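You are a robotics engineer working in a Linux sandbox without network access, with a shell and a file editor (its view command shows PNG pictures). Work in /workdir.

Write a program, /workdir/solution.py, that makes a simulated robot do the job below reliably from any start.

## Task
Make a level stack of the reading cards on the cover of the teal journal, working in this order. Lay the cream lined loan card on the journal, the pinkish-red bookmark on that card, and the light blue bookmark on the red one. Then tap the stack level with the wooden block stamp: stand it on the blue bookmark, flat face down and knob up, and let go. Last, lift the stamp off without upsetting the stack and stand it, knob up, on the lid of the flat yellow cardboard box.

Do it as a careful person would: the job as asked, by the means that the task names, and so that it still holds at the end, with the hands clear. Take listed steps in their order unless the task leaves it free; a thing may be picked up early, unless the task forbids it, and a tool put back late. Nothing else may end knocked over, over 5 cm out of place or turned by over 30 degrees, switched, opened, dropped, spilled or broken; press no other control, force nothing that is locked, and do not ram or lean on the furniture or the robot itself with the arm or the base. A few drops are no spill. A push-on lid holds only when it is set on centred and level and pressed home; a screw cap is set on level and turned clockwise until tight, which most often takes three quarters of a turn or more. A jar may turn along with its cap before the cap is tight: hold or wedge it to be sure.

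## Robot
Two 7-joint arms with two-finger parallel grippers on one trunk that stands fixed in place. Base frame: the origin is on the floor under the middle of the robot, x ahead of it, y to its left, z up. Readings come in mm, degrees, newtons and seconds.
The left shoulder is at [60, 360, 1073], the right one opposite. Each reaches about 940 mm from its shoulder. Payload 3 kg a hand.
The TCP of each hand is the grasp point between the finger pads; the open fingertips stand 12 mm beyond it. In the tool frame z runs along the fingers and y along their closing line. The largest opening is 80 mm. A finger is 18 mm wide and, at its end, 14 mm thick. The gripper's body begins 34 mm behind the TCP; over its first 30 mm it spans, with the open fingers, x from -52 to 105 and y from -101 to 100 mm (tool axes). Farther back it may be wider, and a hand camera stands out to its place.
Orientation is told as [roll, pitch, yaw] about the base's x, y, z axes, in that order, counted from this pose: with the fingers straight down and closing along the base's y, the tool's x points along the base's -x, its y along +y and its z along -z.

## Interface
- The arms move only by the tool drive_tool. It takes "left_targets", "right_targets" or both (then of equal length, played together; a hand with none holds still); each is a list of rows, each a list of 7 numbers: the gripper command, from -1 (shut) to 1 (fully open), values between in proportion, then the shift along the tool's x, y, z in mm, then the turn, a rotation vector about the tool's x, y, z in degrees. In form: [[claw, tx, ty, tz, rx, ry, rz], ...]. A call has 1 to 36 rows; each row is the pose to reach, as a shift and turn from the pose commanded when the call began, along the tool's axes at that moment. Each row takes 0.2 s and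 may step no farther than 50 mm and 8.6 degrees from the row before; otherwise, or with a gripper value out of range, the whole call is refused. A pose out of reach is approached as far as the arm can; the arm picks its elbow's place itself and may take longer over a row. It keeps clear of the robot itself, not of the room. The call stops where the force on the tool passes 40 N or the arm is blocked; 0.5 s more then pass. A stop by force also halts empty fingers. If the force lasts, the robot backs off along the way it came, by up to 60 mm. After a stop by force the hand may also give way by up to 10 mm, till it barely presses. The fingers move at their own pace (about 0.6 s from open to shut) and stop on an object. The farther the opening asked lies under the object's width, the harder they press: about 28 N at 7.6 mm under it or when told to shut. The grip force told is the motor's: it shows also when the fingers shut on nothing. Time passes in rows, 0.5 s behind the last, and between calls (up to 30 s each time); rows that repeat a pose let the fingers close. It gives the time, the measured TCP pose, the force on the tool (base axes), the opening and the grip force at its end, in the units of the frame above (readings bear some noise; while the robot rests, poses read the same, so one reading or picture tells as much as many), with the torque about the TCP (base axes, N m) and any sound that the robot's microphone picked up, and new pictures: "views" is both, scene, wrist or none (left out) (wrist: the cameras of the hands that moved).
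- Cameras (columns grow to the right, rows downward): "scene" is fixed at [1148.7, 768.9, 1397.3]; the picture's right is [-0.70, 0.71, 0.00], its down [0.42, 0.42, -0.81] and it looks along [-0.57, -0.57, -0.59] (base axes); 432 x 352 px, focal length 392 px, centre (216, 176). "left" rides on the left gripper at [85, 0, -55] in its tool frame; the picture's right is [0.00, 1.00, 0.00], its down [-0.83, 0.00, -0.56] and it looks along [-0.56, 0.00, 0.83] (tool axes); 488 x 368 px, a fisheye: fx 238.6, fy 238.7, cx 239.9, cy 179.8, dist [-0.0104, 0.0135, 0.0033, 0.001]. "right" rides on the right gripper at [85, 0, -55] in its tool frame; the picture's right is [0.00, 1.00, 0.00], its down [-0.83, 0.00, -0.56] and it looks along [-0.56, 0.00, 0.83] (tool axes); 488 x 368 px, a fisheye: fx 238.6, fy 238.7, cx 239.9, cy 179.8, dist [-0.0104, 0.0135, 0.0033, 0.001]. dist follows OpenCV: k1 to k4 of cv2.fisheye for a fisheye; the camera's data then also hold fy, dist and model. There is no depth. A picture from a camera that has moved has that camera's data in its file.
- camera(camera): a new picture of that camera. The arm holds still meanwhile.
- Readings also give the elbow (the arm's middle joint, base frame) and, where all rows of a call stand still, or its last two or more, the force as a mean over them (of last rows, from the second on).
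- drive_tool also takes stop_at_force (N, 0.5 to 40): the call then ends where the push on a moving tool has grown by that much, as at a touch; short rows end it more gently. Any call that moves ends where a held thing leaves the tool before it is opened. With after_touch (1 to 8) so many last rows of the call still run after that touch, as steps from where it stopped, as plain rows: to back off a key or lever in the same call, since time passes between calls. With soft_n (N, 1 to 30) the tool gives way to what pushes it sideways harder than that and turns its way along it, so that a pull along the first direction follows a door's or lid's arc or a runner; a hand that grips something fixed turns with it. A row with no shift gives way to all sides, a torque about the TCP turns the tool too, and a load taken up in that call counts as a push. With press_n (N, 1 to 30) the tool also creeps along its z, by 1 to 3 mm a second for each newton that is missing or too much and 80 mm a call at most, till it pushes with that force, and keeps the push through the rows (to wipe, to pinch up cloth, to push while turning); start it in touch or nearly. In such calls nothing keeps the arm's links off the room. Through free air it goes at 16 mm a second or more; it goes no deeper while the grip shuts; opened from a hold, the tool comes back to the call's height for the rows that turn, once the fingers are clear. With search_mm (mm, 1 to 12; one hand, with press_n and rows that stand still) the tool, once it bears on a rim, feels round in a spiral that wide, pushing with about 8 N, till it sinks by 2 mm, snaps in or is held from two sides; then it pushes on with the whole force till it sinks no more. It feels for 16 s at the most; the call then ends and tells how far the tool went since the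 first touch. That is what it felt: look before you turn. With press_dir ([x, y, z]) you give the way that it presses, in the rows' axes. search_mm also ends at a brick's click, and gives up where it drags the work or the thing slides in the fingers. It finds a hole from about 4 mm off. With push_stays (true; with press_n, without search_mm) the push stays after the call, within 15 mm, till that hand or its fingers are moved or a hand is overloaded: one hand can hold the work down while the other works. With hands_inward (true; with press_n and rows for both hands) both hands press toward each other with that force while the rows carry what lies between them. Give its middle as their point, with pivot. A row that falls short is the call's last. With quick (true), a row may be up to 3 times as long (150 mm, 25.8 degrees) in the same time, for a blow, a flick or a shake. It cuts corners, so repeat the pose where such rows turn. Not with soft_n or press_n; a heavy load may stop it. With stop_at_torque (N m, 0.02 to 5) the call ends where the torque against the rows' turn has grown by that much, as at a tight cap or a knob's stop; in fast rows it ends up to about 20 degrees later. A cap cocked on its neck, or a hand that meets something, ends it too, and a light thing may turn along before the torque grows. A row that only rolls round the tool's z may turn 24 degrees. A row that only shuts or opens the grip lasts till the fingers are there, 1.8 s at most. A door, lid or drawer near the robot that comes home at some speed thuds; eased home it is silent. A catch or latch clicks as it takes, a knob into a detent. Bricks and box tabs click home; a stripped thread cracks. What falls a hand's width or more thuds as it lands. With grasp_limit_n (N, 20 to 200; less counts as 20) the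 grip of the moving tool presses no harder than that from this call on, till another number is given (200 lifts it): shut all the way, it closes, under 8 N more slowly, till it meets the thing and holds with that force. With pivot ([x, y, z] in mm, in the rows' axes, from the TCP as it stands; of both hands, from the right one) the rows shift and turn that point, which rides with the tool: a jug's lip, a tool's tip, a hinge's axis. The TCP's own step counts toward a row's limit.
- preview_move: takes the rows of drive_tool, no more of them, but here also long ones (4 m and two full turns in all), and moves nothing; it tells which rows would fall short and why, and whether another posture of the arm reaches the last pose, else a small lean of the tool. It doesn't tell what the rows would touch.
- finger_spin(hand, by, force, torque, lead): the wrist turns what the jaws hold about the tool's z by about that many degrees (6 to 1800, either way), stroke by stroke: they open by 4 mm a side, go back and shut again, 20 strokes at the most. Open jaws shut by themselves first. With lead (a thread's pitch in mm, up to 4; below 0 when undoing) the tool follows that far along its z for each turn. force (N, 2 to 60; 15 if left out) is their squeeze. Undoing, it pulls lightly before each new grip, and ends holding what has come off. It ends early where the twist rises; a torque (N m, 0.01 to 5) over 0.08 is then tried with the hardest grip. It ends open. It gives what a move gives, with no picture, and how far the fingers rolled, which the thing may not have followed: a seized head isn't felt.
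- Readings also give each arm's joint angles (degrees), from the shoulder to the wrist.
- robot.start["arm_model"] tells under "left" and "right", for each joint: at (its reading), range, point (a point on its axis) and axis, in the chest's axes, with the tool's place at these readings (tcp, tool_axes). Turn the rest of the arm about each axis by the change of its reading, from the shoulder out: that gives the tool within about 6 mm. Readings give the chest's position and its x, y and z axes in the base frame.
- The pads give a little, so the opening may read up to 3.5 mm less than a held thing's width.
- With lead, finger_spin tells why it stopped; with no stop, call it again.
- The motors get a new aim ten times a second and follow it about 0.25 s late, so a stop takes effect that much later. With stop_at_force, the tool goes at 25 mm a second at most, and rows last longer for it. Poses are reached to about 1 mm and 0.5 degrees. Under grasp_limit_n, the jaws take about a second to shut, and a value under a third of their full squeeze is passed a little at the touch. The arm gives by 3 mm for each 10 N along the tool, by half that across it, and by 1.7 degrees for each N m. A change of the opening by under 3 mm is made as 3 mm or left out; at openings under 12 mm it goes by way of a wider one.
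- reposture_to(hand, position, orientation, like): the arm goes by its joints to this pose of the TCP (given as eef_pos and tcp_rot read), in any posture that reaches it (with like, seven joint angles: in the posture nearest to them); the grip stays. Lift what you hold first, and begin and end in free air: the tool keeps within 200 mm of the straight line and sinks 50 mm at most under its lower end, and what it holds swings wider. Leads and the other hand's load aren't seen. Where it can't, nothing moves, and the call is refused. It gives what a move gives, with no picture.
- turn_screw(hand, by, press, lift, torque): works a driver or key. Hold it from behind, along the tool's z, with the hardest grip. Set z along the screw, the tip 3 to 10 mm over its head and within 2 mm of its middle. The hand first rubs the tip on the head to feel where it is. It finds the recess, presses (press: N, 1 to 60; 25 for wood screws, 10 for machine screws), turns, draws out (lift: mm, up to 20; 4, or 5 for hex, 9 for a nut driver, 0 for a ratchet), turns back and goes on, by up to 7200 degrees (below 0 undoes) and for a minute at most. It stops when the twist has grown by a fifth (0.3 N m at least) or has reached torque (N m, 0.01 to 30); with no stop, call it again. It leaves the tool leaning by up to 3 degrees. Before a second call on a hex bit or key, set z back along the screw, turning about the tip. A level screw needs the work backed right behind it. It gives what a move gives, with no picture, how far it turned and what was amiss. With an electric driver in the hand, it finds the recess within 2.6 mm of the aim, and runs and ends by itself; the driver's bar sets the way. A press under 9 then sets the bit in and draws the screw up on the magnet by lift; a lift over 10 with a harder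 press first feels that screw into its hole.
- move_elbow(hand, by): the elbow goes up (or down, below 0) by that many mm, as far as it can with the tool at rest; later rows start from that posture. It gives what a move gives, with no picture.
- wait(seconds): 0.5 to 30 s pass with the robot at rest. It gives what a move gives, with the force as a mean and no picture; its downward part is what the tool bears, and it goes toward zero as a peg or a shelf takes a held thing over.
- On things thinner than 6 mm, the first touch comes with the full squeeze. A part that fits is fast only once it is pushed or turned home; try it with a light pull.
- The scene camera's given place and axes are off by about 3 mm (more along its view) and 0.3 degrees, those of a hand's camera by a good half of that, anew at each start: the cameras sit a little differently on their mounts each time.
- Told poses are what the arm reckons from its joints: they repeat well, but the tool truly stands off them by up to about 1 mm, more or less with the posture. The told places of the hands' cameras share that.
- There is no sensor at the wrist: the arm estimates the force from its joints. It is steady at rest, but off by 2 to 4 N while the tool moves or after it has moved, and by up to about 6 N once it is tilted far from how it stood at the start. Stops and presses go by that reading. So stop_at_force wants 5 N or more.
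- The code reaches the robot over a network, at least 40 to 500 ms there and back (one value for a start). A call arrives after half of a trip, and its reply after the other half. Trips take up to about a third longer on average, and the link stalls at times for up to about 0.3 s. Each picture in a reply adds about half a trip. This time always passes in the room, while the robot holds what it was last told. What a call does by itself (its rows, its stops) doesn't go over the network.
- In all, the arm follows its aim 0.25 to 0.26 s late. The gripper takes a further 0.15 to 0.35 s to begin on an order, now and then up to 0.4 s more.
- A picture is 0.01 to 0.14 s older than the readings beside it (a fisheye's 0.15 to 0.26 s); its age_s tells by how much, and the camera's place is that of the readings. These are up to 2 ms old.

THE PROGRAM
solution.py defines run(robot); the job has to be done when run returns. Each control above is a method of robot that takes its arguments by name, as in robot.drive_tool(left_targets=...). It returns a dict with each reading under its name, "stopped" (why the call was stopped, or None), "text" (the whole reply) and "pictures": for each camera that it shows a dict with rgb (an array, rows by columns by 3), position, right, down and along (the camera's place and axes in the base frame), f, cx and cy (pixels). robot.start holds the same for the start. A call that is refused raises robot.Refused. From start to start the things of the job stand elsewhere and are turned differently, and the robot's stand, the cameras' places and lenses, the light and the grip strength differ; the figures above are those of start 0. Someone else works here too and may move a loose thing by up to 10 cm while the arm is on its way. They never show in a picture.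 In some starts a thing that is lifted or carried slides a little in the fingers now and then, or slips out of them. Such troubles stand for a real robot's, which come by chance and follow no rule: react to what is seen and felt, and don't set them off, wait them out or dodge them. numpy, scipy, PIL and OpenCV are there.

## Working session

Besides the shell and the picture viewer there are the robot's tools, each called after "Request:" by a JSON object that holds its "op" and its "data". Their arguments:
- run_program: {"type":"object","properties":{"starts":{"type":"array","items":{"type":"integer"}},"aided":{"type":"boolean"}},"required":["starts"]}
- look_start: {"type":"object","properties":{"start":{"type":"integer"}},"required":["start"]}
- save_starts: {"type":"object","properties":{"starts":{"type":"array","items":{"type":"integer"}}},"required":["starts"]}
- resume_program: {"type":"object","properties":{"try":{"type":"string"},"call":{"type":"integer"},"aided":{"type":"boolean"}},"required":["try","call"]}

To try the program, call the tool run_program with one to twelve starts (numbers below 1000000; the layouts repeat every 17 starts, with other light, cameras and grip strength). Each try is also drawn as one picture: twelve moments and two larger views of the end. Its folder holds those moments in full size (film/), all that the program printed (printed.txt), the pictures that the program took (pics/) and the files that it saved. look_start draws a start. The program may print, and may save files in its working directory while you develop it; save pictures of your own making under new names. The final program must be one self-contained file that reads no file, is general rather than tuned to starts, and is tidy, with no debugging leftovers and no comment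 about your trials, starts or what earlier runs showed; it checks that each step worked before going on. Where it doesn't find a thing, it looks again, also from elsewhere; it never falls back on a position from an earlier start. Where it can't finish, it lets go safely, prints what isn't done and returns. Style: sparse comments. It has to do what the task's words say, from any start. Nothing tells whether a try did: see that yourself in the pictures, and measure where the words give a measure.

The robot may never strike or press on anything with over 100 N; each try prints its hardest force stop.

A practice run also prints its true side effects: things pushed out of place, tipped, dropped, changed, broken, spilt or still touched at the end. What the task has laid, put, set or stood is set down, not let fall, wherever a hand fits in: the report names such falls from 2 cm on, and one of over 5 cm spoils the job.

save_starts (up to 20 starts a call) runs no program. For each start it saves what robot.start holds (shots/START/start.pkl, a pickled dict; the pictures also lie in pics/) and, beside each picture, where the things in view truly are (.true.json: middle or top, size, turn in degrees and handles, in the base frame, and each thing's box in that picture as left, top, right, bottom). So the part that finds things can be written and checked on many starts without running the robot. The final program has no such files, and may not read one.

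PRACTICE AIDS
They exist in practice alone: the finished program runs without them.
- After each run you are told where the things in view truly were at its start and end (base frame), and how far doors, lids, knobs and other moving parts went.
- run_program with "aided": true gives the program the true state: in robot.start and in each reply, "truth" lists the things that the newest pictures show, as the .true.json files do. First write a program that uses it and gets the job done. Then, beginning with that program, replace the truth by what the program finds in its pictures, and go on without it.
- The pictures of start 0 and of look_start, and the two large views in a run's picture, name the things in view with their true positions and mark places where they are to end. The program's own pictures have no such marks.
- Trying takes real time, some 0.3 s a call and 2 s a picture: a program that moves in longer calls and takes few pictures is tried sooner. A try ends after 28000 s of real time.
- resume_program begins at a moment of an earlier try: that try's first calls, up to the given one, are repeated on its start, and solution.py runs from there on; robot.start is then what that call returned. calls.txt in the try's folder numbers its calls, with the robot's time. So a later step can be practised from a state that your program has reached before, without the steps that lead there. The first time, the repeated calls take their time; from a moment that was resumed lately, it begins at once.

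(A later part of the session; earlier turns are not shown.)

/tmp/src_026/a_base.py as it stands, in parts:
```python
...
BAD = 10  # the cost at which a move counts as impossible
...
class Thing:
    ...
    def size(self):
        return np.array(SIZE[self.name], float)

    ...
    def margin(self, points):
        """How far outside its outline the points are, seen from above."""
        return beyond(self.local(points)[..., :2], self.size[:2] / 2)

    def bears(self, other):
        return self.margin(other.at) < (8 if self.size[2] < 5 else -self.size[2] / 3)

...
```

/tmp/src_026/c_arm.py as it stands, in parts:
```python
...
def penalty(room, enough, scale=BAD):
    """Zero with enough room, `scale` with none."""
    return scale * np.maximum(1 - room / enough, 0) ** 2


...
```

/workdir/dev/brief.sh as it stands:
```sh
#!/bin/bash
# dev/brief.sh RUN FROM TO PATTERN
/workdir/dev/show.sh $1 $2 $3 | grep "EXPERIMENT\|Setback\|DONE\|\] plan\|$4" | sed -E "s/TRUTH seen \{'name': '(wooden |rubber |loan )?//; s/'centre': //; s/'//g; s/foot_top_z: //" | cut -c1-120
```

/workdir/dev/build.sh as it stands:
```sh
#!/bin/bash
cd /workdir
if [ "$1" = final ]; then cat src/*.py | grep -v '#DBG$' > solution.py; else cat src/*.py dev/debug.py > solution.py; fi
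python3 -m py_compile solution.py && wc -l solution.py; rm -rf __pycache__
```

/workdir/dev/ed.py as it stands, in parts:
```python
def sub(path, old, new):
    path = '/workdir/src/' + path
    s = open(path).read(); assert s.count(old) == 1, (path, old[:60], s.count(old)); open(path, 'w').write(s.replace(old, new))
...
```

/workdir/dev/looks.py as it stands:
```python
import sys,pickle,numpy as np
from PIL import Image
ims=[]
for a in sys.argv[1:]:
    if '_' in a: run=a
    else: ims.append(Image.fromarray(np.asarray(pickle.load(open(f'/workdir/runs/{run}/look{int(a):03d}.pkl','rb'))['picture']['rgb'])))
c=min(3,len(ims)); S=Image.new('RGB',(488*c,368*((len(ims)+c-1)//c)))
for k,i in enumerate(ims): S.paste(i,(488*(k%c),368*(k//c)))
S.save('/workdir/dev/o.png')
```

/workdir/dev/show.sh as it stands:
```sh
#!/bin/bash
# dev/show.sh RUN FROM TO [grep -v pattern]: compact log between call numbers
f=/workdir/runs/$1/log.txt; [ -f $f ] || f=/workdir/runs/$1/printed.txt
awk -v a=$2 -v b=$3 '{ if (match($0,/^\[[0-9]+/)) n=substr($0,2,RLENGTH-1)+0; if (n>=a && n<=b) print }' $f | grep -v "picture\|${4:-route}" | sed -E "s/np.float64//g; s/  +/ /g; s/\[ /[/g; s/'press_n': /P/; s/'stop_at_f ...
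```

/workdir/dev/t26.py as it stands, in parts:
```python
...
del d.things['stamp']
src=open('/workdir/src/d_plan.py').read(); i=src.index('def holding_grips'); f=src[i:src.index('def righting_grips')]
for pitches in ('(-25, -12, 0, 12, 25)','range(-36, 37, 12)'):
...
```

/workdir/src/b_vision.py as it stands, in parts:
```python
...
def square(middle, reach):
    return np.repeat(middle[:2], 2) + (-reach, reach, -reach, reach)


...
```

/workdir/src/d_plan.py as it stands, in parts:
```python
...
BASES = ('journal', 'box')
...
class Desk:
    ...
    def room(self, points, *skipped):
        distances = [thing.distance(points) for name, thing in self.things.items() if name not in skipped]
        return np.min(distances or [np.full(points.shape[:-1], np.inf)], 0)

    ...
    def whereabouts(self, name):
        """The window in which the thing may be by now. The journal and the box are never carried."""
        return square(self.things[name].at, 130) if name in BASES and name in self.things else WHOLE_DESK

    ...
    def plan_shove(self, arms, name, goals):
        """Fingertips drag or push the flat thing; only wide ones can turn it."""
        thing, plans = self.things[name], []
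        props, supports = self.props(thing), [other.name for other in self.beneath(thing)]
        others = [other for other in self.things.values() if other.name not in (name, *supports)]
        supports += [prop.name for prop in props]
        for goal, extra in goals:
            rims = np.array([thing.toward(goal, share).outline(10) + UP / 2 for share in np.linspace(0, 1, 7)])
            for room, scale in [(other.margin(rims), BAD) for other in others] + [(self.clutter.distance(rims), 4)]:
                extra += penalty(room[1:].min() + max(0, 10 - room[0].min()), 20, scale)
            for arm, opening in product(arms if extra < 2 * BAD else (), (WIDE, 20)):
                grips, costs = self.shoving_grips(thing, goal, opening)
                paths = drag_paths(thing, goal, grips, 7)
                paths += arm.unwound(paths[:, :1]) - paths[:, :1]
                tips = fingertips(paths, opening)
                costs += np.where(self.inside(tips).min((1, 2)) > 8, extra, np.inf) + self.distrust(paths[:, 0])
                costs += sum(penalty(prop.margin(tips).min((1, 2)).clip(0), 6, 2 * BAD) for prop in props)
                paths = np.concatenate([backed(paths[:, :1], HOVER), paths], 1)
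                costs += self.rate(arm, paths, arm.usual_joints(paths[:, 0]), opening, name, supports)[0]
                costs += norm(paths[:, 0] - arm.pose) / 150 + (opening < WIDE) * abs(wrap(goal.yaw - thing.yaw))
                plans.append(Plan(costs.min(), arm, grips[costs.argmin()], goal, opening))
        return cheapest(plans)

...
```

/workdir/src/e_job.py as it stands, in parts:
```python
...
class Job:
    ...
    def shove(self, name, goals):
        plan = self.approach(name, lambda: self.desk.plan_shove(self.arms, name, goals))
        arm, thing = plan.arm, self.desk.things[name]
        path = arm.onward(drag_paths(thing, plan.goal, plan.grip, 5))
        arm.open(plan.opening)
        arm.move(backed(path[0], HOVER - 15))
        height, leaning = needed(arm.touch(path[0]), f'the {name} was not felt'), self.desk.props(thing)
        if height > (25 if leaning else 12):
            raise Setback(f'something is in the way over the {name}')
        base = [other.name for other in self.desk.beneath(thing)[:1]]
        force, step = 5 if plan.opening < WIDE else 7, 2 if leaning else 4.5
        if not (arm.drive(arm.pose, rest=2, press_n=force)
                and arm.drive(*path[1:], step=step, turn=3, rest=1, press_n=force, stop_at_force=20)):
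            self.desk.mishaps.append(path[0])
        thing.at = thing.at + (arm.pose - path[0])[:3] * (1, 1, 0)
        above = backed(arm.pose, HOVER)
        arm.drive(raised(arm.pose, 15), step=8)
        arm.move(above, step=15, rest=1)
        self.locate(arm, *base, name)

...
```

Request:
{"op": "run_program", "data": {"starts": [9,13,7,3,5,12], "aided": true}}

```text
start 9: the program ran to its end; ended at 613 s after 295 calls; force stops 0; side effects: none; picture: runs/026_start9/film.png
truly, at the start (base frame, mm): loan card middle [711.0, 399.0, 760.0], turned 50.0 degrees; hand-bound journal middle [691.0, -30.0, 769.0], turned 154.0 degrees; wooden bookmark middle [579.0, -28.0, 761.0], turned 84.0 degrees; wooden bookmark middle [622.0, -214.0, 761.0], turned -148.0 degrees; rubber stamp middle [738.0, 307.0, 796.0], turned 178.0 degrees; book plate box middle [626.0, -469.0, 771.0], turned 14.0 degrees; tag embosser lever middle [894.0, -282.0, 979.0], turned to -0.0 degrees (shut 0.0, open 70.0); badge middle [835.0, -150.0, 763.0], turned -92.0 degrees; leather tag middle [846.0, -375.0, 762.0], turned -92.0 degrees; press-on nail set middle [838.0, 220.0, 771.0], turned -92.0 degrees; tag embosser ram middle [910.0, -283.0, 824.0], slid to -0.0 (shut -1.0, open 30.0)
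truly, at the end (base frame, mm): loan card middle [694.0, -29.0, 778.0], turned -116.0 degrees; hand-bound journal middle [691.0, -30.0, 769.0], turned 154.0 degrees; wooden bookmark middle [693.0, -28.0, 780.0], turned -116.0 degrees; wooden bookmark middle [695.0, -29.0, 783.0], turned 64.0 degrees; rubber stamp middle [738.0, 307.0, 796.0], turned 178.0 degrees; book plate box middle [626.0, -469.0, 771.0], turned 14.0 degrees
truly, parts that move: tag embosser lever turns from 0 (shut) to 70 (open) degrees: -0 at the start, -0 to -0 on the way, -0 at the end; tag embosser ram slides from -1 (shut) to 30 (open) mm: -0 at the start, -0 to -0 on the way, -0 at the end; badge press lever turns from 0 (shut) to 70 (open) degrees: -0 at the start, -0 to -0 on the way, -0 at the end; badge press ram slides from -1 (shut) to 34 (open) mm: -0 at the start, -0 to -0 on the way, -0 at the end; badge press die slide slides from 0 (shut) to 65 (open) mm: 0 at the start, 0 to 0 on the way, 0 at the end; nail lamp 60 second button slides from 0 (shut) to 3 (open) mm: -0 at the start, -0 to -0 on the way, -0 at the end; nail lamp 30 second button slides from 0 (shut) to 3 (open) mm: -0 at the start, -0 to -0 on the way, -0 at the end; nail lamp tray slides from 0 (shut) to 120 (open) mm: 0 at the start, 0 to 0 on the way, 0 at the end
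Setback: EXPERIMENT red
Setback: EXPERIMENT red
Setback: EXPERIMENT blue
Setback: EXPERIMENT blue

start 13: the program ran to its end; ended at 747 s after 353 calls; force stops 0; side effects: none; picture: runs/026_start13/film.png
truly, at the start (base frame, mm): loan card middle [530.0, 473.0, 760.0], turned 144.0 degrees; hand-bound journal middle [615.0, 194.0, 769.0], turned -172.0 degrees; wooden bookmark middle [594.0, -6.0, 761.0], turned 93.0 degrees; wooden bookmark middle [750.0, -124.0, 761.0], turned -172.0 degrees; rubber stamp middle [678.0, 68.0, 796.0], turned -174.0 degrees; book plate box middle [612.0, -250.0, 771.0], turned 172.0 degrees; tag embosser lever middle [891.0, -133.0, 979.0], turned to -0.0 degrees (shut 0.0, open 70.0); press-on nail set middle [760.0, 355.0, 771.0], turned -83.0 degrees; tag embosser ram middle [907.0, -131.0, 824.0], slid to -0.0 (shut -1.0, open 30.0); leather tag middle [858.0, -232.0, 762.0], turned -83.0 degrees; badge middle [812.0, -11.0, 763.0], turned -83.0 degrees; press-on nail set middle [805.0, 361.0, 771.0], turned -79.0 degrees; badge press lever middle [896.0, 119.0, 1064.0], turned to -0.0 degrees (shut 0.0, open 70.0); press-on nail set middle [849.0, 366.0, 771.0], turned -75.0 degrees; badge middle [880.0, -3.0, 763.0], turned -74.0 degrees; leather tag middle [952.0, -221.0, 762.0], turned -78.0 degrees
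truly, at the end (base frame, mm): loan card middle [616.0, 196.0, 778.0], turned 98.0 degrees; hand-bound journal middle [615.0, 194.0, 769.0], turned -172.0 degrees; wooden bookmark middle [615.0, 195.0, 780.0], turned 99.0 degrees; wooden bookmark middle [613.0, 191.0, 783.0], turned 100.0 degrees; rubber stamp middle [678.0, 68.0, 796.0], turned -174.0 degrees; book plate box middle [612.0, -250.0, 771.0], turned 172.0 degrees
truly, parts that move: tag embosser lever turns from 0 (shut) to 70 (open) degrees: -0 at the start, -0 to -0 on the way, -0 at the end; tag embosser ram slides from -1 (shut) to 30 (open) mm: -0 at the start, -0 to -0 on the way, -0 at the end; badge press lever turns from 0 (shut) to 70 (open) degrees: -0 at the start, -0 to -0 on the way, -0 at the end; badge press ram slides from -1 (shut) to 34 (open) mm: -0 at the start, -0 to -0 on the way, -0 at the end; badge press die slide slides from 0 (shut) to 65 (open) mm: 0 at the start, 0 to 0 on the way, 0 at the end; nail lamp 60 second button slides from 0 (shut) to 3 (open) mm: -0 at the start, -0 to -0 on the way, -0 at the end; nail lamp 30 second button slides from 0 (shut) to 3 (open) mm: -0 at the start, -0 to -0 on the way, -0 at the end; book press hand wheel turns from 0 (shut) to 1080 (open) degrees: 0 at the start, 0 to 0 on the way, 0 at the end
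Setback: EXPERIMENT red
Setback: EXPERIMENT red
Setback: the red slipped from the fingers
Setback: EXPERIMENT blue
Setback: EXPERIMENT blue
Setback: the blue slipped from the fingers

start 7: the program ran to its end; ended at 1448 s after 698 calls; force stops 1, the hardest at 40 N; side effects: journal was pushed out of place; picture: runs/026_start7/film.png
truly, at the start (base frame, mm): loan card middle [602.0, 357.0, 760.0], turned -145.0 degrees; hand-bound journal middle [632.0, 194.0, 769.0], turned -8.0 degrees; wooden bookmark middle [698.0, 17.0, 761.0], turned 90.0 degrees; wooden bookmark middle [719.0, -131.0, 761.0], turned -55.0 degrees; rubber stamp middle [803.0, 90.0, 796.0], turned 45.0 degrees; book plate box middle [714.0, -349.0, 771.0], turned 46.0 degrees; tag embosser lever middle [905.0, -181.0, 979.0], turned to -0.0 degrees (shut 0.0, open 70.0); leather tag middle [862.0, -276.0, 762.0], turned -89.0 degrees; tag embosser ram middle [921.0, -180.0, 824.0], slid to -0.0 (shut -1.0, open 30.0); badge middle [840.0, -51.0, 763.0], turned -89.0 degrees; press-on nail set middle [826.0, 319.0, 771.0], turned -89.0 degrees; leather tag middle [957.0, -275.0, 762.0], turned -84.0 degrees; badge press lever middle [937.0, 70.0, 1064.0], turned to -0.0 degrees (shut 0.0, open 70.0); book press hand wheel middle [994.0, -490.0, 952.0], turned to 0.0 degrees (shut 0.0, open 1080.0); badge middle [907.0, -51.0, 763.0], turned -80.0 degrees; press-on nail set middle [871.0, 319.0, 771.0], turned -85.0 degrees
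truly, at the end (base frame, mm): loan card middle [646.0, 339.0, 778.0], turned 79.0 degrees; hand-bound journal middle [648.0, 339.0, 769.0], turned -10.0 degrees; wooden bookmark middle [651.0, 338.0, 780.0], turned 83.0 degrees; wooden bookmark middle [646.0, 339.0, 783.0], turned 80.0 degrees; rubber stamp middle [803.0, 90.0, 796.0], turned 45.0 degrees; book plate box middle [714.0, -349.0, 771.0], turned 46.0 degrees
truly, parts that move: tag embosser lever turns from 0 (shut) to 70 (open) degrees: -0 at the start, -0 to -0 on the way, -0 at the end; tag embosser ram slides from -1 (shut) to 30 (open) mm: -0 at the start, -0 to -0 on the way, -0 at the end; badge press lever turns from 0 (shut) to 70 (open) degrees: -0 at the start, -0 to -0 on the way, -0 at the end; book press hand wheel turns from 0 (shut) to 1080 (open) degrees: 0 at the start, 0 to 0 on the way, 0 at the end; book press platen slides from -1 (shut) to 40 (open) mm: 0 at the start, 0 to 0 on the way, 0 at the end; badge press ram slides from -1 (shut) to 34 (open) mm: -0 at the start, -0 to -0 on the way, -0 at the end; badge press die slide slides from 0 (shut) to 65 (open) mm: 0 at the start, 0 to 0 on the way, 0 at the end; nail lamp 60 second button slides from 0 (shut) to 3 (open) mm: -0 at the start, -0 to -0 on the way, -0 at the end
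Setback: EXPERIMENT red
Setback: EXPERIMENT red
Setback: not found: journal, card
Setback: not found: journal
Setback: not found: journal
Setback: not found: journal
Setback: not found: journal
Setback: not found: journal
Setback: not found: journal
Setback: not found: journal
Setback: not found: journal
Setback: EXPERIMENT blue
Setback: EXPERIMENT blue
Setback: the blue slipped from the fingers

start 3: the program ran to its end; ended at 519 s after 270 calls; force stops 0; side effects: none; picture: runs/026_start3/film.png
truly, at the start (base frame, mm): loan card middle [698.0, 347.0, 760.0], turned 164.0 degrees; hand-bound journal middle [680.0, -44.0, 769.0], turned 172.0 degrees; wooden bookmark middle [560.0, 49.0, 761.0], turned 94.0 degrees; wooden bookmark middle [658.0, -194.0, 761.0], turned 117.0 degrees; rubber stamp middle [871.0, 282.0, 796.0], turned -151.0 degrees; book plate box middle [664.0, -464.0, 771.0], turned 124.0 degrees; tag embosser lever middle [856.0, -319.0, 979.0], turned to -0.0 degrees (shut 0.0, open 70.0); badge middle [804.0, -184.0, 763.0], turned -96.0 degrees; tag embosser ram middle [871.0, -321.0, 824.0], slid to -0.0 (shut -1.0, open 30.0); press-on nail set middle [830.0, 186.0, 771.0], turned -96.0 degrees; leather tag middle [802.0, -410.0, 762.0], turned -96.0 degrees; badge middle [872.0, -190.0, 763.0], turned -87.0 degrees; press-on nail set middle [875.0, 181.0, 771.0], turned -92.0 degrees; badge press lever middle [914.0, -74.0, 1064.0], turned to -0.0 degrees (shut 0.0, open 70.0); press-on nail set middle [919.0, 177.0, 771.0], turned -88.0 degrees; leather tag middle [897.0, -419.0, 762.0], turned -91.0 degrees
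truly, at the end (base frame, mm): loan card middle [688.0, -42.0, 778.0], turned 85.0 degrees; hand-bound journal middle [680.0, -44.0, 769.0], turned 172.0 degrees; wooden bookmark middle [684.0, -43.0, 780.0], turned -93.0 degrees; wooden bookmark middle [681.0, -38.0, 783.0], turned -99.0 degrees; rubber stamp middle [871.0, 282.0, 796.0], turned -151.0 degrees; book plate box middle [664.0, -464.0, 771.0], turned 124.0 degrees
truly, parts that move: tag embosser lever turns from 0 (shut) to 70 (open) degrees: -0 at the start, -0 to -0 on the way, -0 at the end; tag embosser ram slides from -1 (shut) to 30 (open) mm: -0 at the start, -0 to -0 on the way, -0 at the end; badge press lever turns from 0 (shut) to 70 (open) degrees: -0 at the start, -0 to -0 on the way, -0 at the end; badge press ram slides from -1 (shut) to 34 (open) mm: -0 at the start, -0 to -0 on the way, -0 at the end; badge press die slide slides from 0 (shut) to 65 (open) mm: 0 at the start, 0 to 0 on the way, 0 at the end; nail lamp 60 second button slides from 0 (shut) to 3 (open) mm: -0 at the start, -0 to -0 on the way, -0 at the end; nail lamp 30 second button slides from 0 (shut) to 3 (open) mm: -0 at the start, -0 to -0 on the way, -0 at the end; book press hand wheel turns from 0 (shut) to 1080 (open) degrees: 0 at the start, 0 to 0 on the way, 0 at the end
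Setback: the red slipped from the fingers
Setback: EXPERIMENT red
Setback: EXPERIMENT blue
Setback: EXPERIMENT blue

start 5: the program ran to its end; ended at 533 s after 278 calls; force stops 1, the hardest at 44 N; side effects: none; picture: runs/026_start5/film.png
truly, at the start (base frame, mm): loan card middle [582.0, 425.0, 760.0], turned -47.0 degrees; hand-bound journal middle [577.0, 189.0, 769.0], turned -175.0 degrees; wooden bookmark middle [608.0, -41.0, 761.0], turned 169.0 degrees; wooden bookmark middle [577.0, -162.0, 761.0], turned 172.0 degrees; rubber stamp middle [813.0, 108.0, 796.0], turned -79.0 degrees; book plate box middle [731.0, -477.0, 771.0], turned 128.0 degrees; press-on nail set middle [792.0, 302.0, 771.0], turned -90.0 degrees; tag embosser lever middle [868.0, -197.0, 979.0], turned to -0.0 degrees (shut 0.0, open 70.0); press-on nail set middle [837.0, 303.0, 771.0], turned -86.0 degrees; badge press lever middle [901.0, 53.0, 1064.0], turned to -0.0 degrees (shut 0.0, open 70.0); press-on nail set middle [882.0, 303.0, 771.0], turned -82.0 degrees; leather tag middle [824.0, -292.0, 762.0], turned -90.0 degrees; tag embosser ram middle [883.0, -197.0, 824.0], slid to -0.0 (shut -1.0, open 30.0); nail lamp 60 second button middle [961.0, 428.0, 852.0], slid to -0.0 (shut 0.0, open 3.0); badge press ram middle [922.0, 53.0, 853.0], slid to -0.0 (shut -1.0, open 34.0); badge middle [803.0, -68.0, 763.0], turned -90.0 degrees
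truly, at the end (base frame, mm): loan card middle [580.0, 191.0, 778.0], turned -85.0 degrees; hand-bound journal middle [577.0, 189.0, 769.0], turned -175.0 degrees; wooden bookmark middle [580.0, 191.0, 780.0], turned 96.0 degrees; wooden bookmark middle [579.0, 190.0, 783.0], turned -84.0 degrees; rubber stamp middle [813.0, 108.0, 796.0], turned -79.0 degrees; book plate box middle [731.0, -477.0, 771.0], turned 128.0 degrees
truly, parts that move: tag embosser lever turns from 0 (shut) to 70 (open) degrees: -0 at the start, -0 to -0 on the way, -0 at the end; badge press lever turns from 0 (shut) to 70 (open) degrees: -0 at the start, -0 to -0 on the way, -0 at the end; tag embosser ram slides from -1 (shut) to 30 (open) mm: -0 at the start, -0 to -0 on the way, -0 at the end; nail lamp 60 second button slides from 0 (shut) to 3 (open) mm: -0 at the start, -0 to -0 on the way, -0 at the end; badge press ram slides from -1 (shut) to 34 (open) mm: -0 at the start, -0 to -0 on the way, -0 at the end; badge press die slide slides from 0 (shut) to 65 (open) mm: 0 at the start, 0 to 0 on the way, 0 at the end; nail lamp 30 second button slides from 0 (shut) to 3 (open) mm: -0 at the start, -0 to -0 on the way, -0 at the end; nail lamp tray slides from 0 (shut) to 120 (open) mm: 0 at the start, 0 to 0 on the way, 0 at the end
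Setback: EXPERIMENT red
Setback: EXPERIMENT red
Setback: EXPERIMENT blue
Setback: EXPERIMENT blue

start 12: the program ran to its end; ended at 621 s after 275 calls; force stops 0; side effects: none; picture: runs/026_start12/film.png
truly, at the start (base frame, mm): loan card middle [707.0, 427.0, 760.0], turned -70.0 degrees; hand-bound journal middle [695.0, 105.0, 769.0], turned -107.0 degrees; wooden bookmark middle [622.0, -101.0, 761.0], turned 81.0 degrees; wooden bookmark middle [751.0, -145.0, 761.0], turned 86.0 degrees; rubber stamp middle [838.0, 325.0, 796.0], turned -61.0 degrees; book plate box middle [589.0, -341.0, 771.0], turned -129.0 degrees; tag embosser lever middle [881.0, -284.0, 979.0], turned to -0.0 degrees (shut 0.0, open 70.0); badge middle [825.0, -150.0, 763.0], turned -94.0 degrees; tag embosser ram middle [897.0, -285.0, 824.0], slid to -0.0 (shut -1.0, open 30.0); leather tag middle [831.0, -376.0, 762.0], turned -94.0 degrees; badge middle [893.0, -154.0, 763.0], turned -85.0 degrees; badge press lever middle [931.0, -37.0, 1064.0], turned to -0.0 degrees (shut 0.0, open 70.0); press-on nail set middle [839.0, 220.0, 771.0], turned -94.0 degrees; badge press ram middle [952.0, -38.0, 853.0], slid to -0.0 (shut -1.0, open 34.0); badge middle [961.0, -159.0, 763.0], turned -76.0 degrees; leather tag middle [926.0, -382.0, 762.0], turned -89.0 degrees
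truly, at the end (base frame, mm): loan card middle [692.0, 106.0, 778.0], turned -17.0 degrees; hand-bound journal middle [695.0, 105.0, 769.0], turned -107.0 degrees; wooden bookmark middle [692.0, 107.0, 780.0], turned -15.0 degrees; wooden bookmark middle [695.0, 105.0, 783.0], turned 164.0 degrees; rubber stamp middle [838.0, 325.0, 796.0], turned -61.0 degrees; book plate box middle [589.0, -341.0, 771.0], turned -129.0 degrees
truly, parts that move: tag embosser lever turns from 0 (shut) to 70 (open) degrees: -0 at the start, -0 to -0 on the way, -0 at the end; tag embosser ram slides from -1 (shut) to 30 (open) mm: -0 at the start, -0 to -0 on the way, -0 at the end; badge press lever turns from 0 (shut) to 70 (open) degrees: -0 at the start, -0 to -0 on the way, -0 at the end; badge press ram slides from -1 (shut) to 34 (open) mm: -0 at the start, -0 to -0 on the way, -0 at the end; badge press die slide slides from 0 (shut) to 65 (open) mm: 0 at the start, 0 to 0 on the way, 0 at the end; nail lamp 60 second button slides from 0 (shut) to 3 (open) mm: -0 at the start, -0 to -0 on the way, -0 at the end; book press hand wheel turns from 0 (shut) to 1080 (open) degrees: 0 at the start, 0 to 0 on the way, 0 at the end; book press platen slides from -1 (shut) to 40 (open) mm: 0 at the start, 0 to 0 on the way, 0 at the end
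Setback: EXPERIMENT red
Setback: EXPERIMENT red
Setback: EXPERIMENT blue
Setback: EXPERIMENT blue
```

```bash
cd /workdir; dev/brief.sh 026_start7 0 330 TRUTH | cut -c1-160 | head -50
```

```text
[26] plan card left 1.3 [0 0 13 270 0 0] 80 [623 396 760] -27
[38] plan card left 1.5 [25 0 13 270 0 0] 20 [557 508 760] -13
[50] plan card left 1.4 [25 0 13 270 0 0] 20 [558 491 760] -14
[78] DONE 1
[78] plan red left 2.3 [0 0 12 180 0 0] 52 [628 193 778] -99
[81] plan red left 1.8 [0 0 12 180 0 0] 52 [628 193 778] 81
[89] TRUTH dropped card [630, 194, 778] 81 tilt 0
[89] TRUTH dropped mark [648, 120, 779] 73 tilt 7
[89] TRUTH dropped mark [719, -131, 761] -55 tilt 0
[90] Setback: EXPERIMENT red
[116] plan red left 8.1 [20 0 12 0 0 0] 52 [628 189 778] 81
[120] plan red left 2.2 [20 0 12 0 0 0] 52 [628 189 778] 81
[128] TRUTH dropped card [630, 194, 778] 81 tilt 0
[128] TRUTH dropped mark [589, 244, 779] 83 tilt 3
[128] TRUTH dropped mark [719, -131, 761] -55 tilt 0
[129] Setback: EXPERIMENT red
[155] plan red left 40.9 [-106 8 12 270 0 0] 20 [607 410 778] 83
[158] plan red left 40.6 [-106 8 12 90 0 0] 20 [609 411 760] 83
[161] plan red left 38.7 [-106 12 12 90 0 0] 20 [609 411 760] 83
[181] Setback: not found: journal, card
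[216] Setback: not found: journal
[248] Setback: not found: journal
[280] Setback: not found: journal
[312] Setback: not found: journal
```

```bash
cd /workdir; dev/show.sh 026_start7 155 175 | grep -v "flat .* 0\.[0-5][0-9]* [01]" | cut -c1-130 | tail -42; python dev/looks.py 026_start7 158 161
```

```text
[155] flat box 0.83 0.99 [714.6 -351.4 760 ] 45.8 
[155] flat box 0.71 0.99 [714.6 -351.4 760 ] 45.8 
[155] flat journal 0.67 0.73 [632.5 187.7 760 ] 81.6 
[155] stamp 0.5 [801.5 86 820 0 0 46 ]
[155] fallen stamp 0.49 [802 86 821 324 2 262]
[155] flat blue 1 0.98 [718.8 -134.5 760 ] 124.9 
[155] flat blue 0.88 0.98 [718.8 -134.5 760 ] 124.9 
[155] flat red 0.64 0.69 [591.8 236.1 760 ] 82.9 
[155] flat red 0.9 1 [587.2 241 778.3] 83.3 
[155] plan red left 40.9 [-106 8 12 270 0 0] 20 [607 410 778] 83
[156] l 19 [567.6 136.3 860.8 -6.4 -0 0 ] gap 79.8 F [2 -1 1] q [-9 24 32 126 -22 36 32] 
[157] l 5 [567.6 136.3 860.8 -6.4 0.1 -0 ] gap 19.6 F [2 -1 1] q [-9 24 32 126 -22 36 32] 
[158] flat red 1.01 1 [588 242.2 778.3] 83 
[158] flat red 0.89 1 [588 242.2 778.3] 83 
[158] flat red 1.01 1 [588 242.2 778.3] 83 
[158] flat red 0.89 0.98 [588.4 242.4 777.5] 83.1 
[158] flat red 0.72 0.47 [601.3 272.6 760 ] 83 
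[158] plan red left 40.6 [-106 8 12 90 0 0] 20 [609 411 760] 83
[159] l 18 [567.2 137.6 850.6 -102.3 0.2 -0.2] gap 19.6 F [2 0 0] q [-26 32 49 124 -39 40 -53] 
[160] l 17 [567 138.1 842.2 -187.2 0 0.1] gap 19.6 F [2 -2 1] q [-36 43 60 123 -54 47 -129] 
[161] flat red 0.67 0.59 [582.2 253.2 760 ] 83 
[161] flat red 0.81 0.54 [585.4 279.5 760 ] 83 
[161] flat red 0.89 0.98 [590.4 246.4 777.5] 82.9 
[161] flat red 0.89 0.98 [590.4 246.4 777.5] 82.9 
[161] flat red 0.76 0.59 [582.2 253.2 760 ] 83 
[161] flat red 0.81 0.55 [585.4 279.3 760 ] 83.1 
[161] plan red left 38.7 [-106 12 12 90 0 0] 20 [609 411 760] 83
[162] l 1 [566 142.5 826.9 -187.1 -0 0.1] gap 19.6 F [0 1 1] q [-35 44 58 123 -56 46 -128] 
[163] l 10 {S6} [566.3 143.3 789.6 -187.1 -0 0.1] gap 19.6 F [2 -1 1] q [-32 48 53 121 -60 43 -126] T10
[164] l 3 {S6} [566.1 143 789.6 -187.1 -0 0.1] gap 19.6 F [1 -1 0] q [-32 48 53 121 -60 43 -126] T2
[165] l 3 {P5} [566.2 143.1 789.5 -187.1 -0.1 -0 ] gap 19.5 F [2 -1 5] q [-32 48 53 121 -60 43 -126] 
[166] l 22 {P5, S20} [568.9 180.2 789.5 -186.9 0.1 -0 ] gap 19.9 F [1 -4 5] q [-36 46 53 123 -60 42 -129] 
[167] l 22 {P5, S20} [575.2 224.7 789.5 -187.2 -0.1 0 ] gap 19.5 F [0 -5 7] q [-41 45 52 125 -59 40 -134] 
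[168] l 22 {P5, S20} [579.5 269.5 789.5 -187 -0 0 ] gap 19.3 F [0 -4 4] q [-46 44 52 126 -59 40 -138] 
[169] l 21 {P5, S20} [583.7 306.6 789.6 -187 -0 0 ] gap 19.5 F [0 -4 6] q [-49 43 51 126 -58 39 -143] 
[170] l 2 [583.7 308.2 803 -186.9 0.1 -0.1] gap 19.6 F [1 0 0] q [-51 42 53 127 -56 40 -144] 
[171] l 5 [583.3 305.8 859.5 -187 0.1 -0.1] gap 19.6 F [2 -1 0] q [-57 36 62 129 -48 44 -148] 
[172] flat red 0.9 0.56 [611.8 404.5 760 ] 76.1 
[172] flat red 0.79 0.47 [618.2 430.6 760 ] 76.3 
[173] l 7 [630.5 187.4 860.2 -189.3 -0 -0.2] gap 19.6 F [2 -1 0] q [-37 44 57 114 -49 50 -142] 
[175] l 7 [600.2 187.7 939.7 -189.3 -0.1 -0.2] gap 19.6 F [2 0 -1] q [-48 34 70 120 -41 55 -144] 
```

View /workdir/dev/o.png

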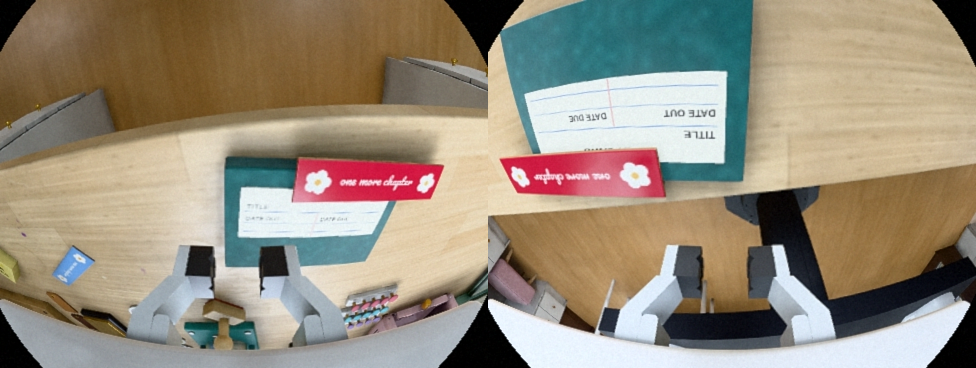

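```bash
cd /workdir; cat > /tmp/e2.py <<'EOF'
import sys; sys.path.insert(0,'/workdir/dev')
from ed import sub
sub('a_base.py','(8 if self.size[2] < 5 else -self.size[2] / 3)','(8 if self.size[2] < 5 else -2)')
sub('d_plan.py','square(self.things[name].at, 130) if name in BASES','square(self.things[name].at, 160) if name in BASES')
sub('d_plan.py','''                costs += sum(penalty(prop.margin(tips).min((1, 2)).clip(0), 6, 2 * BAD) for prop in props)
''','''                for room in (prop.margin(tips).min((1, 2)) for prop in props):
                    on_prop = (room < 3) & (thing.margin(paths[:, 0, :3]) > 5)
                    costs += np.where(on_prop, np.inf, penalty(room.clip(0), 6, 2 * BAD))
''')
sub('e_job.py','''        if height > (25 if leaning else 12):
''','''        if height > (25 if leaning and thing.margin(path[0, :3]) < 5 else 12):
''')
EOF
python /tmp/e2.py; dev/build.sh; (OMP_NUM_THREADS=1 timeout 570 dev/all.sh -s 3 | sed -E 's/ pics.*\|.*\] *(Setback|Not done|$)/ \1/' | cut -c1-160 | tr '\n' ';')
```

```text
1761 solution.py
0 calls 262 ;1 calls 219 ;2 calls 250 ;3 calls 136 ;4 calls 214 ;5 calls 188 ;6 calls 309 ;7 calls 193 ;8 calls 267 ;9 calls 396 ;10 calls 560 ;11 calls 141 ;12 calls 495 ;13 calls 184 ;14 calls 282 ;15 calls 419 ;16 calls 491 ;
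```

```bash
cd /workdir; cat dev/all.sh; ls -t /tmp/*.txt /tmp/mock* 2>/dev/null | head -5
```

```text
#!/bin/bash
cd /workdir; export OMP_NUM_THREADS=1 OPENBLAS_NUM_THREADS=1
python3 dev/mock.py 0 1 2 3 4 5 6 7 8 "$@" > /tmp/a.txt 2>&1 &
python3 dev/mock.py 9 10 11 12 13 14 15 16 "$@" > /tmp/b.txt 2>&1; wait
cat /tmp/a.txt /tmp/b.txt | grep -v '\] edge' | cut -c1-260
/tmp/b.txt
/tmp/a.txt
/tmp/stress.txt
/tmp/0.txt
```

```bash
cd /workdir; cat /tmp/a.txt /tmp/b.txt | grep -v '\] edge' | cut -c1-330 | sed -E 's/  +/ /g' | awk '{print}' | cut -c1-230
```

```text
0 calls 262 pics 63 sim 439s cpu 24s margin 13 | caL1 caL1 reL2 blL9 stL17 stL6 faR21 faR4 UPR0 stR2 faL6 UPR0 stL5 | ['lay [0.] [675. 191. 777.] -46']
1 calls 219 pics 49 sim 378s cpu 22s margin 17 | caL1 caL1 reL2 blL2 stL4 faL23 faL4 UPR0 stL2 stR16 | ['lay [0.] [597. 63. 777.] -66']
2 calls 250 pics 61 sim 404s cpu 22s margin 20 | caL1 caL1 reR2 reL9 blR8 stR3 stR4 faR14 faR3 UPR0 stR3 | ['lay [1.9] [584. 37. 777.] -78']
3 calls 136 pics 28 sim 248s cpu 10s margin 19 | caL1 reL2 blL4 stL11 stR6 | ['lay [0.] [681. -45. 777.] -98']
4 calls 214 pics 47 sim 370s cpu 21s margin 16 | caL6 caL2 reL20 blL7 stL2 stR8 faR16 faR3 UPR0 stR2 | ['lay [0.] [647. 171. 777.] -94']
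5 calls 188 pics 42 sim 331s cpu 15s margin 8 | caL1 caL1 reL2 blL3 blL8 stL3 stR15 | ['lay [0.] [578. 189. 777.] -85']
6 calls 309 pics 75 sim 532s cpu 48s margin 16 | caL1 caL1 caL4 reL3 blL3 blL22 blL28 blL5 stL13 stR10 faR6 UPR0 stR2 | ['lay [0.] [784. 87. 777.] 3']
7 calls 193 pics 44 sim 338s cpu 15s margin 11 | caL1 caL1 reL2 blL6 stL3 stR9 faR9 UPR0 stR2 | ['lay [0.] [632. 195. 777.] -97']
8 calls 267 pics 61 sim 478s cpu 24s margin 18 | caL1 caL1 caL4 reL2 blL7 stL3 stR9 faL16 faL2 UPR0 stR8 | ['lay [0.2] [659. 181. 777.] 4']
9 calls 396 pics 96 sim 669s cpu 36s margin 15 | caL1 caL2 reL3 blR8 stL8 stR6 faR14 faR6 UPR0 stR2 faR4 UPR0 stR2 faR12 faR3 UPR0 stR2 faR22 faR3 UPR0 stR2 | ['lay [0.] [690. -31. 777.] -116']
10 calls 560 pics 149 sim 933s cpu 60s margin 17 | caL1 caL1 reL2 reL6 reL6 blR9 blL8 stL3 faL16 faL4 UPR0 stL2 faR20 faR2 UPR0 faR6 UPR0 stR3 stR4 faR6 UPR0 faR6 UPR0 stR3 faR17 faR3 UPR0 stR2 | ['lay [0.] [615. 171. 777.] -122']
11 calls 141 pics 30 sim 258s cpu 12s margin 19 | caL1 caL0 reL2 blL3 stL1 stL7 | ['lay [0.4] [644. 251. 777.] 16']
12 calls 495 pics 125 sim 837s cpu 46s margin 2 | caL1 caL1 reR3 blR4 stL9 faL6 UPR0 stL2 stL6 faR6 UPR0 stR2 faR14 faR2 UPR0 stR2 faR11 faR2 UPR0 stR2 faR10 faR3 UPR0 stR2 faR7 UPR0 stR2 | ['lay [0.3] [695. 105. 777.] -17']
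13 calls 184 pics 43 sim 311s cpu 21s margin 6 | caL1 caL4 caL3 reL2 blL8 stL2 stL4 | ['lay [0.1] [615. 196. 777.] -82']
14 calls 282 pics 66 sim 464s cpu 29s margin 13 | caL6 caL1 caL0 reL4 blL15 stL3 stL4 faL15 faL2 UPR0 stL3 faL15 faL2 UPR0 stL3 | ['lay [3.] [652. 280. 777.] -104']
15 calls 419 pics 103 sim 754s cpu 60s margin 9 | caL1 caL0 caL20 caL1 reL2 blL7 blL8 stL2 faL13 faL2 UPR0 stL2 faL9 faL13 faL4 UPR0 stL3 stR19 | ['lay [0.4] [648. 194. 777.] 0']
16 calls 491 pics 124 sim 821s cpu 42s margin 16 | caL2 caL2 caL0 reL3 blL3 blL9 stL11 stL7 faR9 UPR0 stR3 faR6 UPR0 stR2 faR15 faR3 UPR0 stR2 faR11 faR4 UPR0 stR2 faR12 faR2 UPR0 stR2 | ['lay [3.] [653. 242. 777.] -113']
```

```bash
cd /workdir; dev/build.sh final; grep -c "dbg\|DBG" solution.py; python -c "import solution"; rm -rf /tmp/src_027; cp -r src /tmp/src_027; cp solution.py /tmp/solution_027.py; awk 'length>120' solution.py | wc -l
```

```text
1719 solution.py
0
0
```

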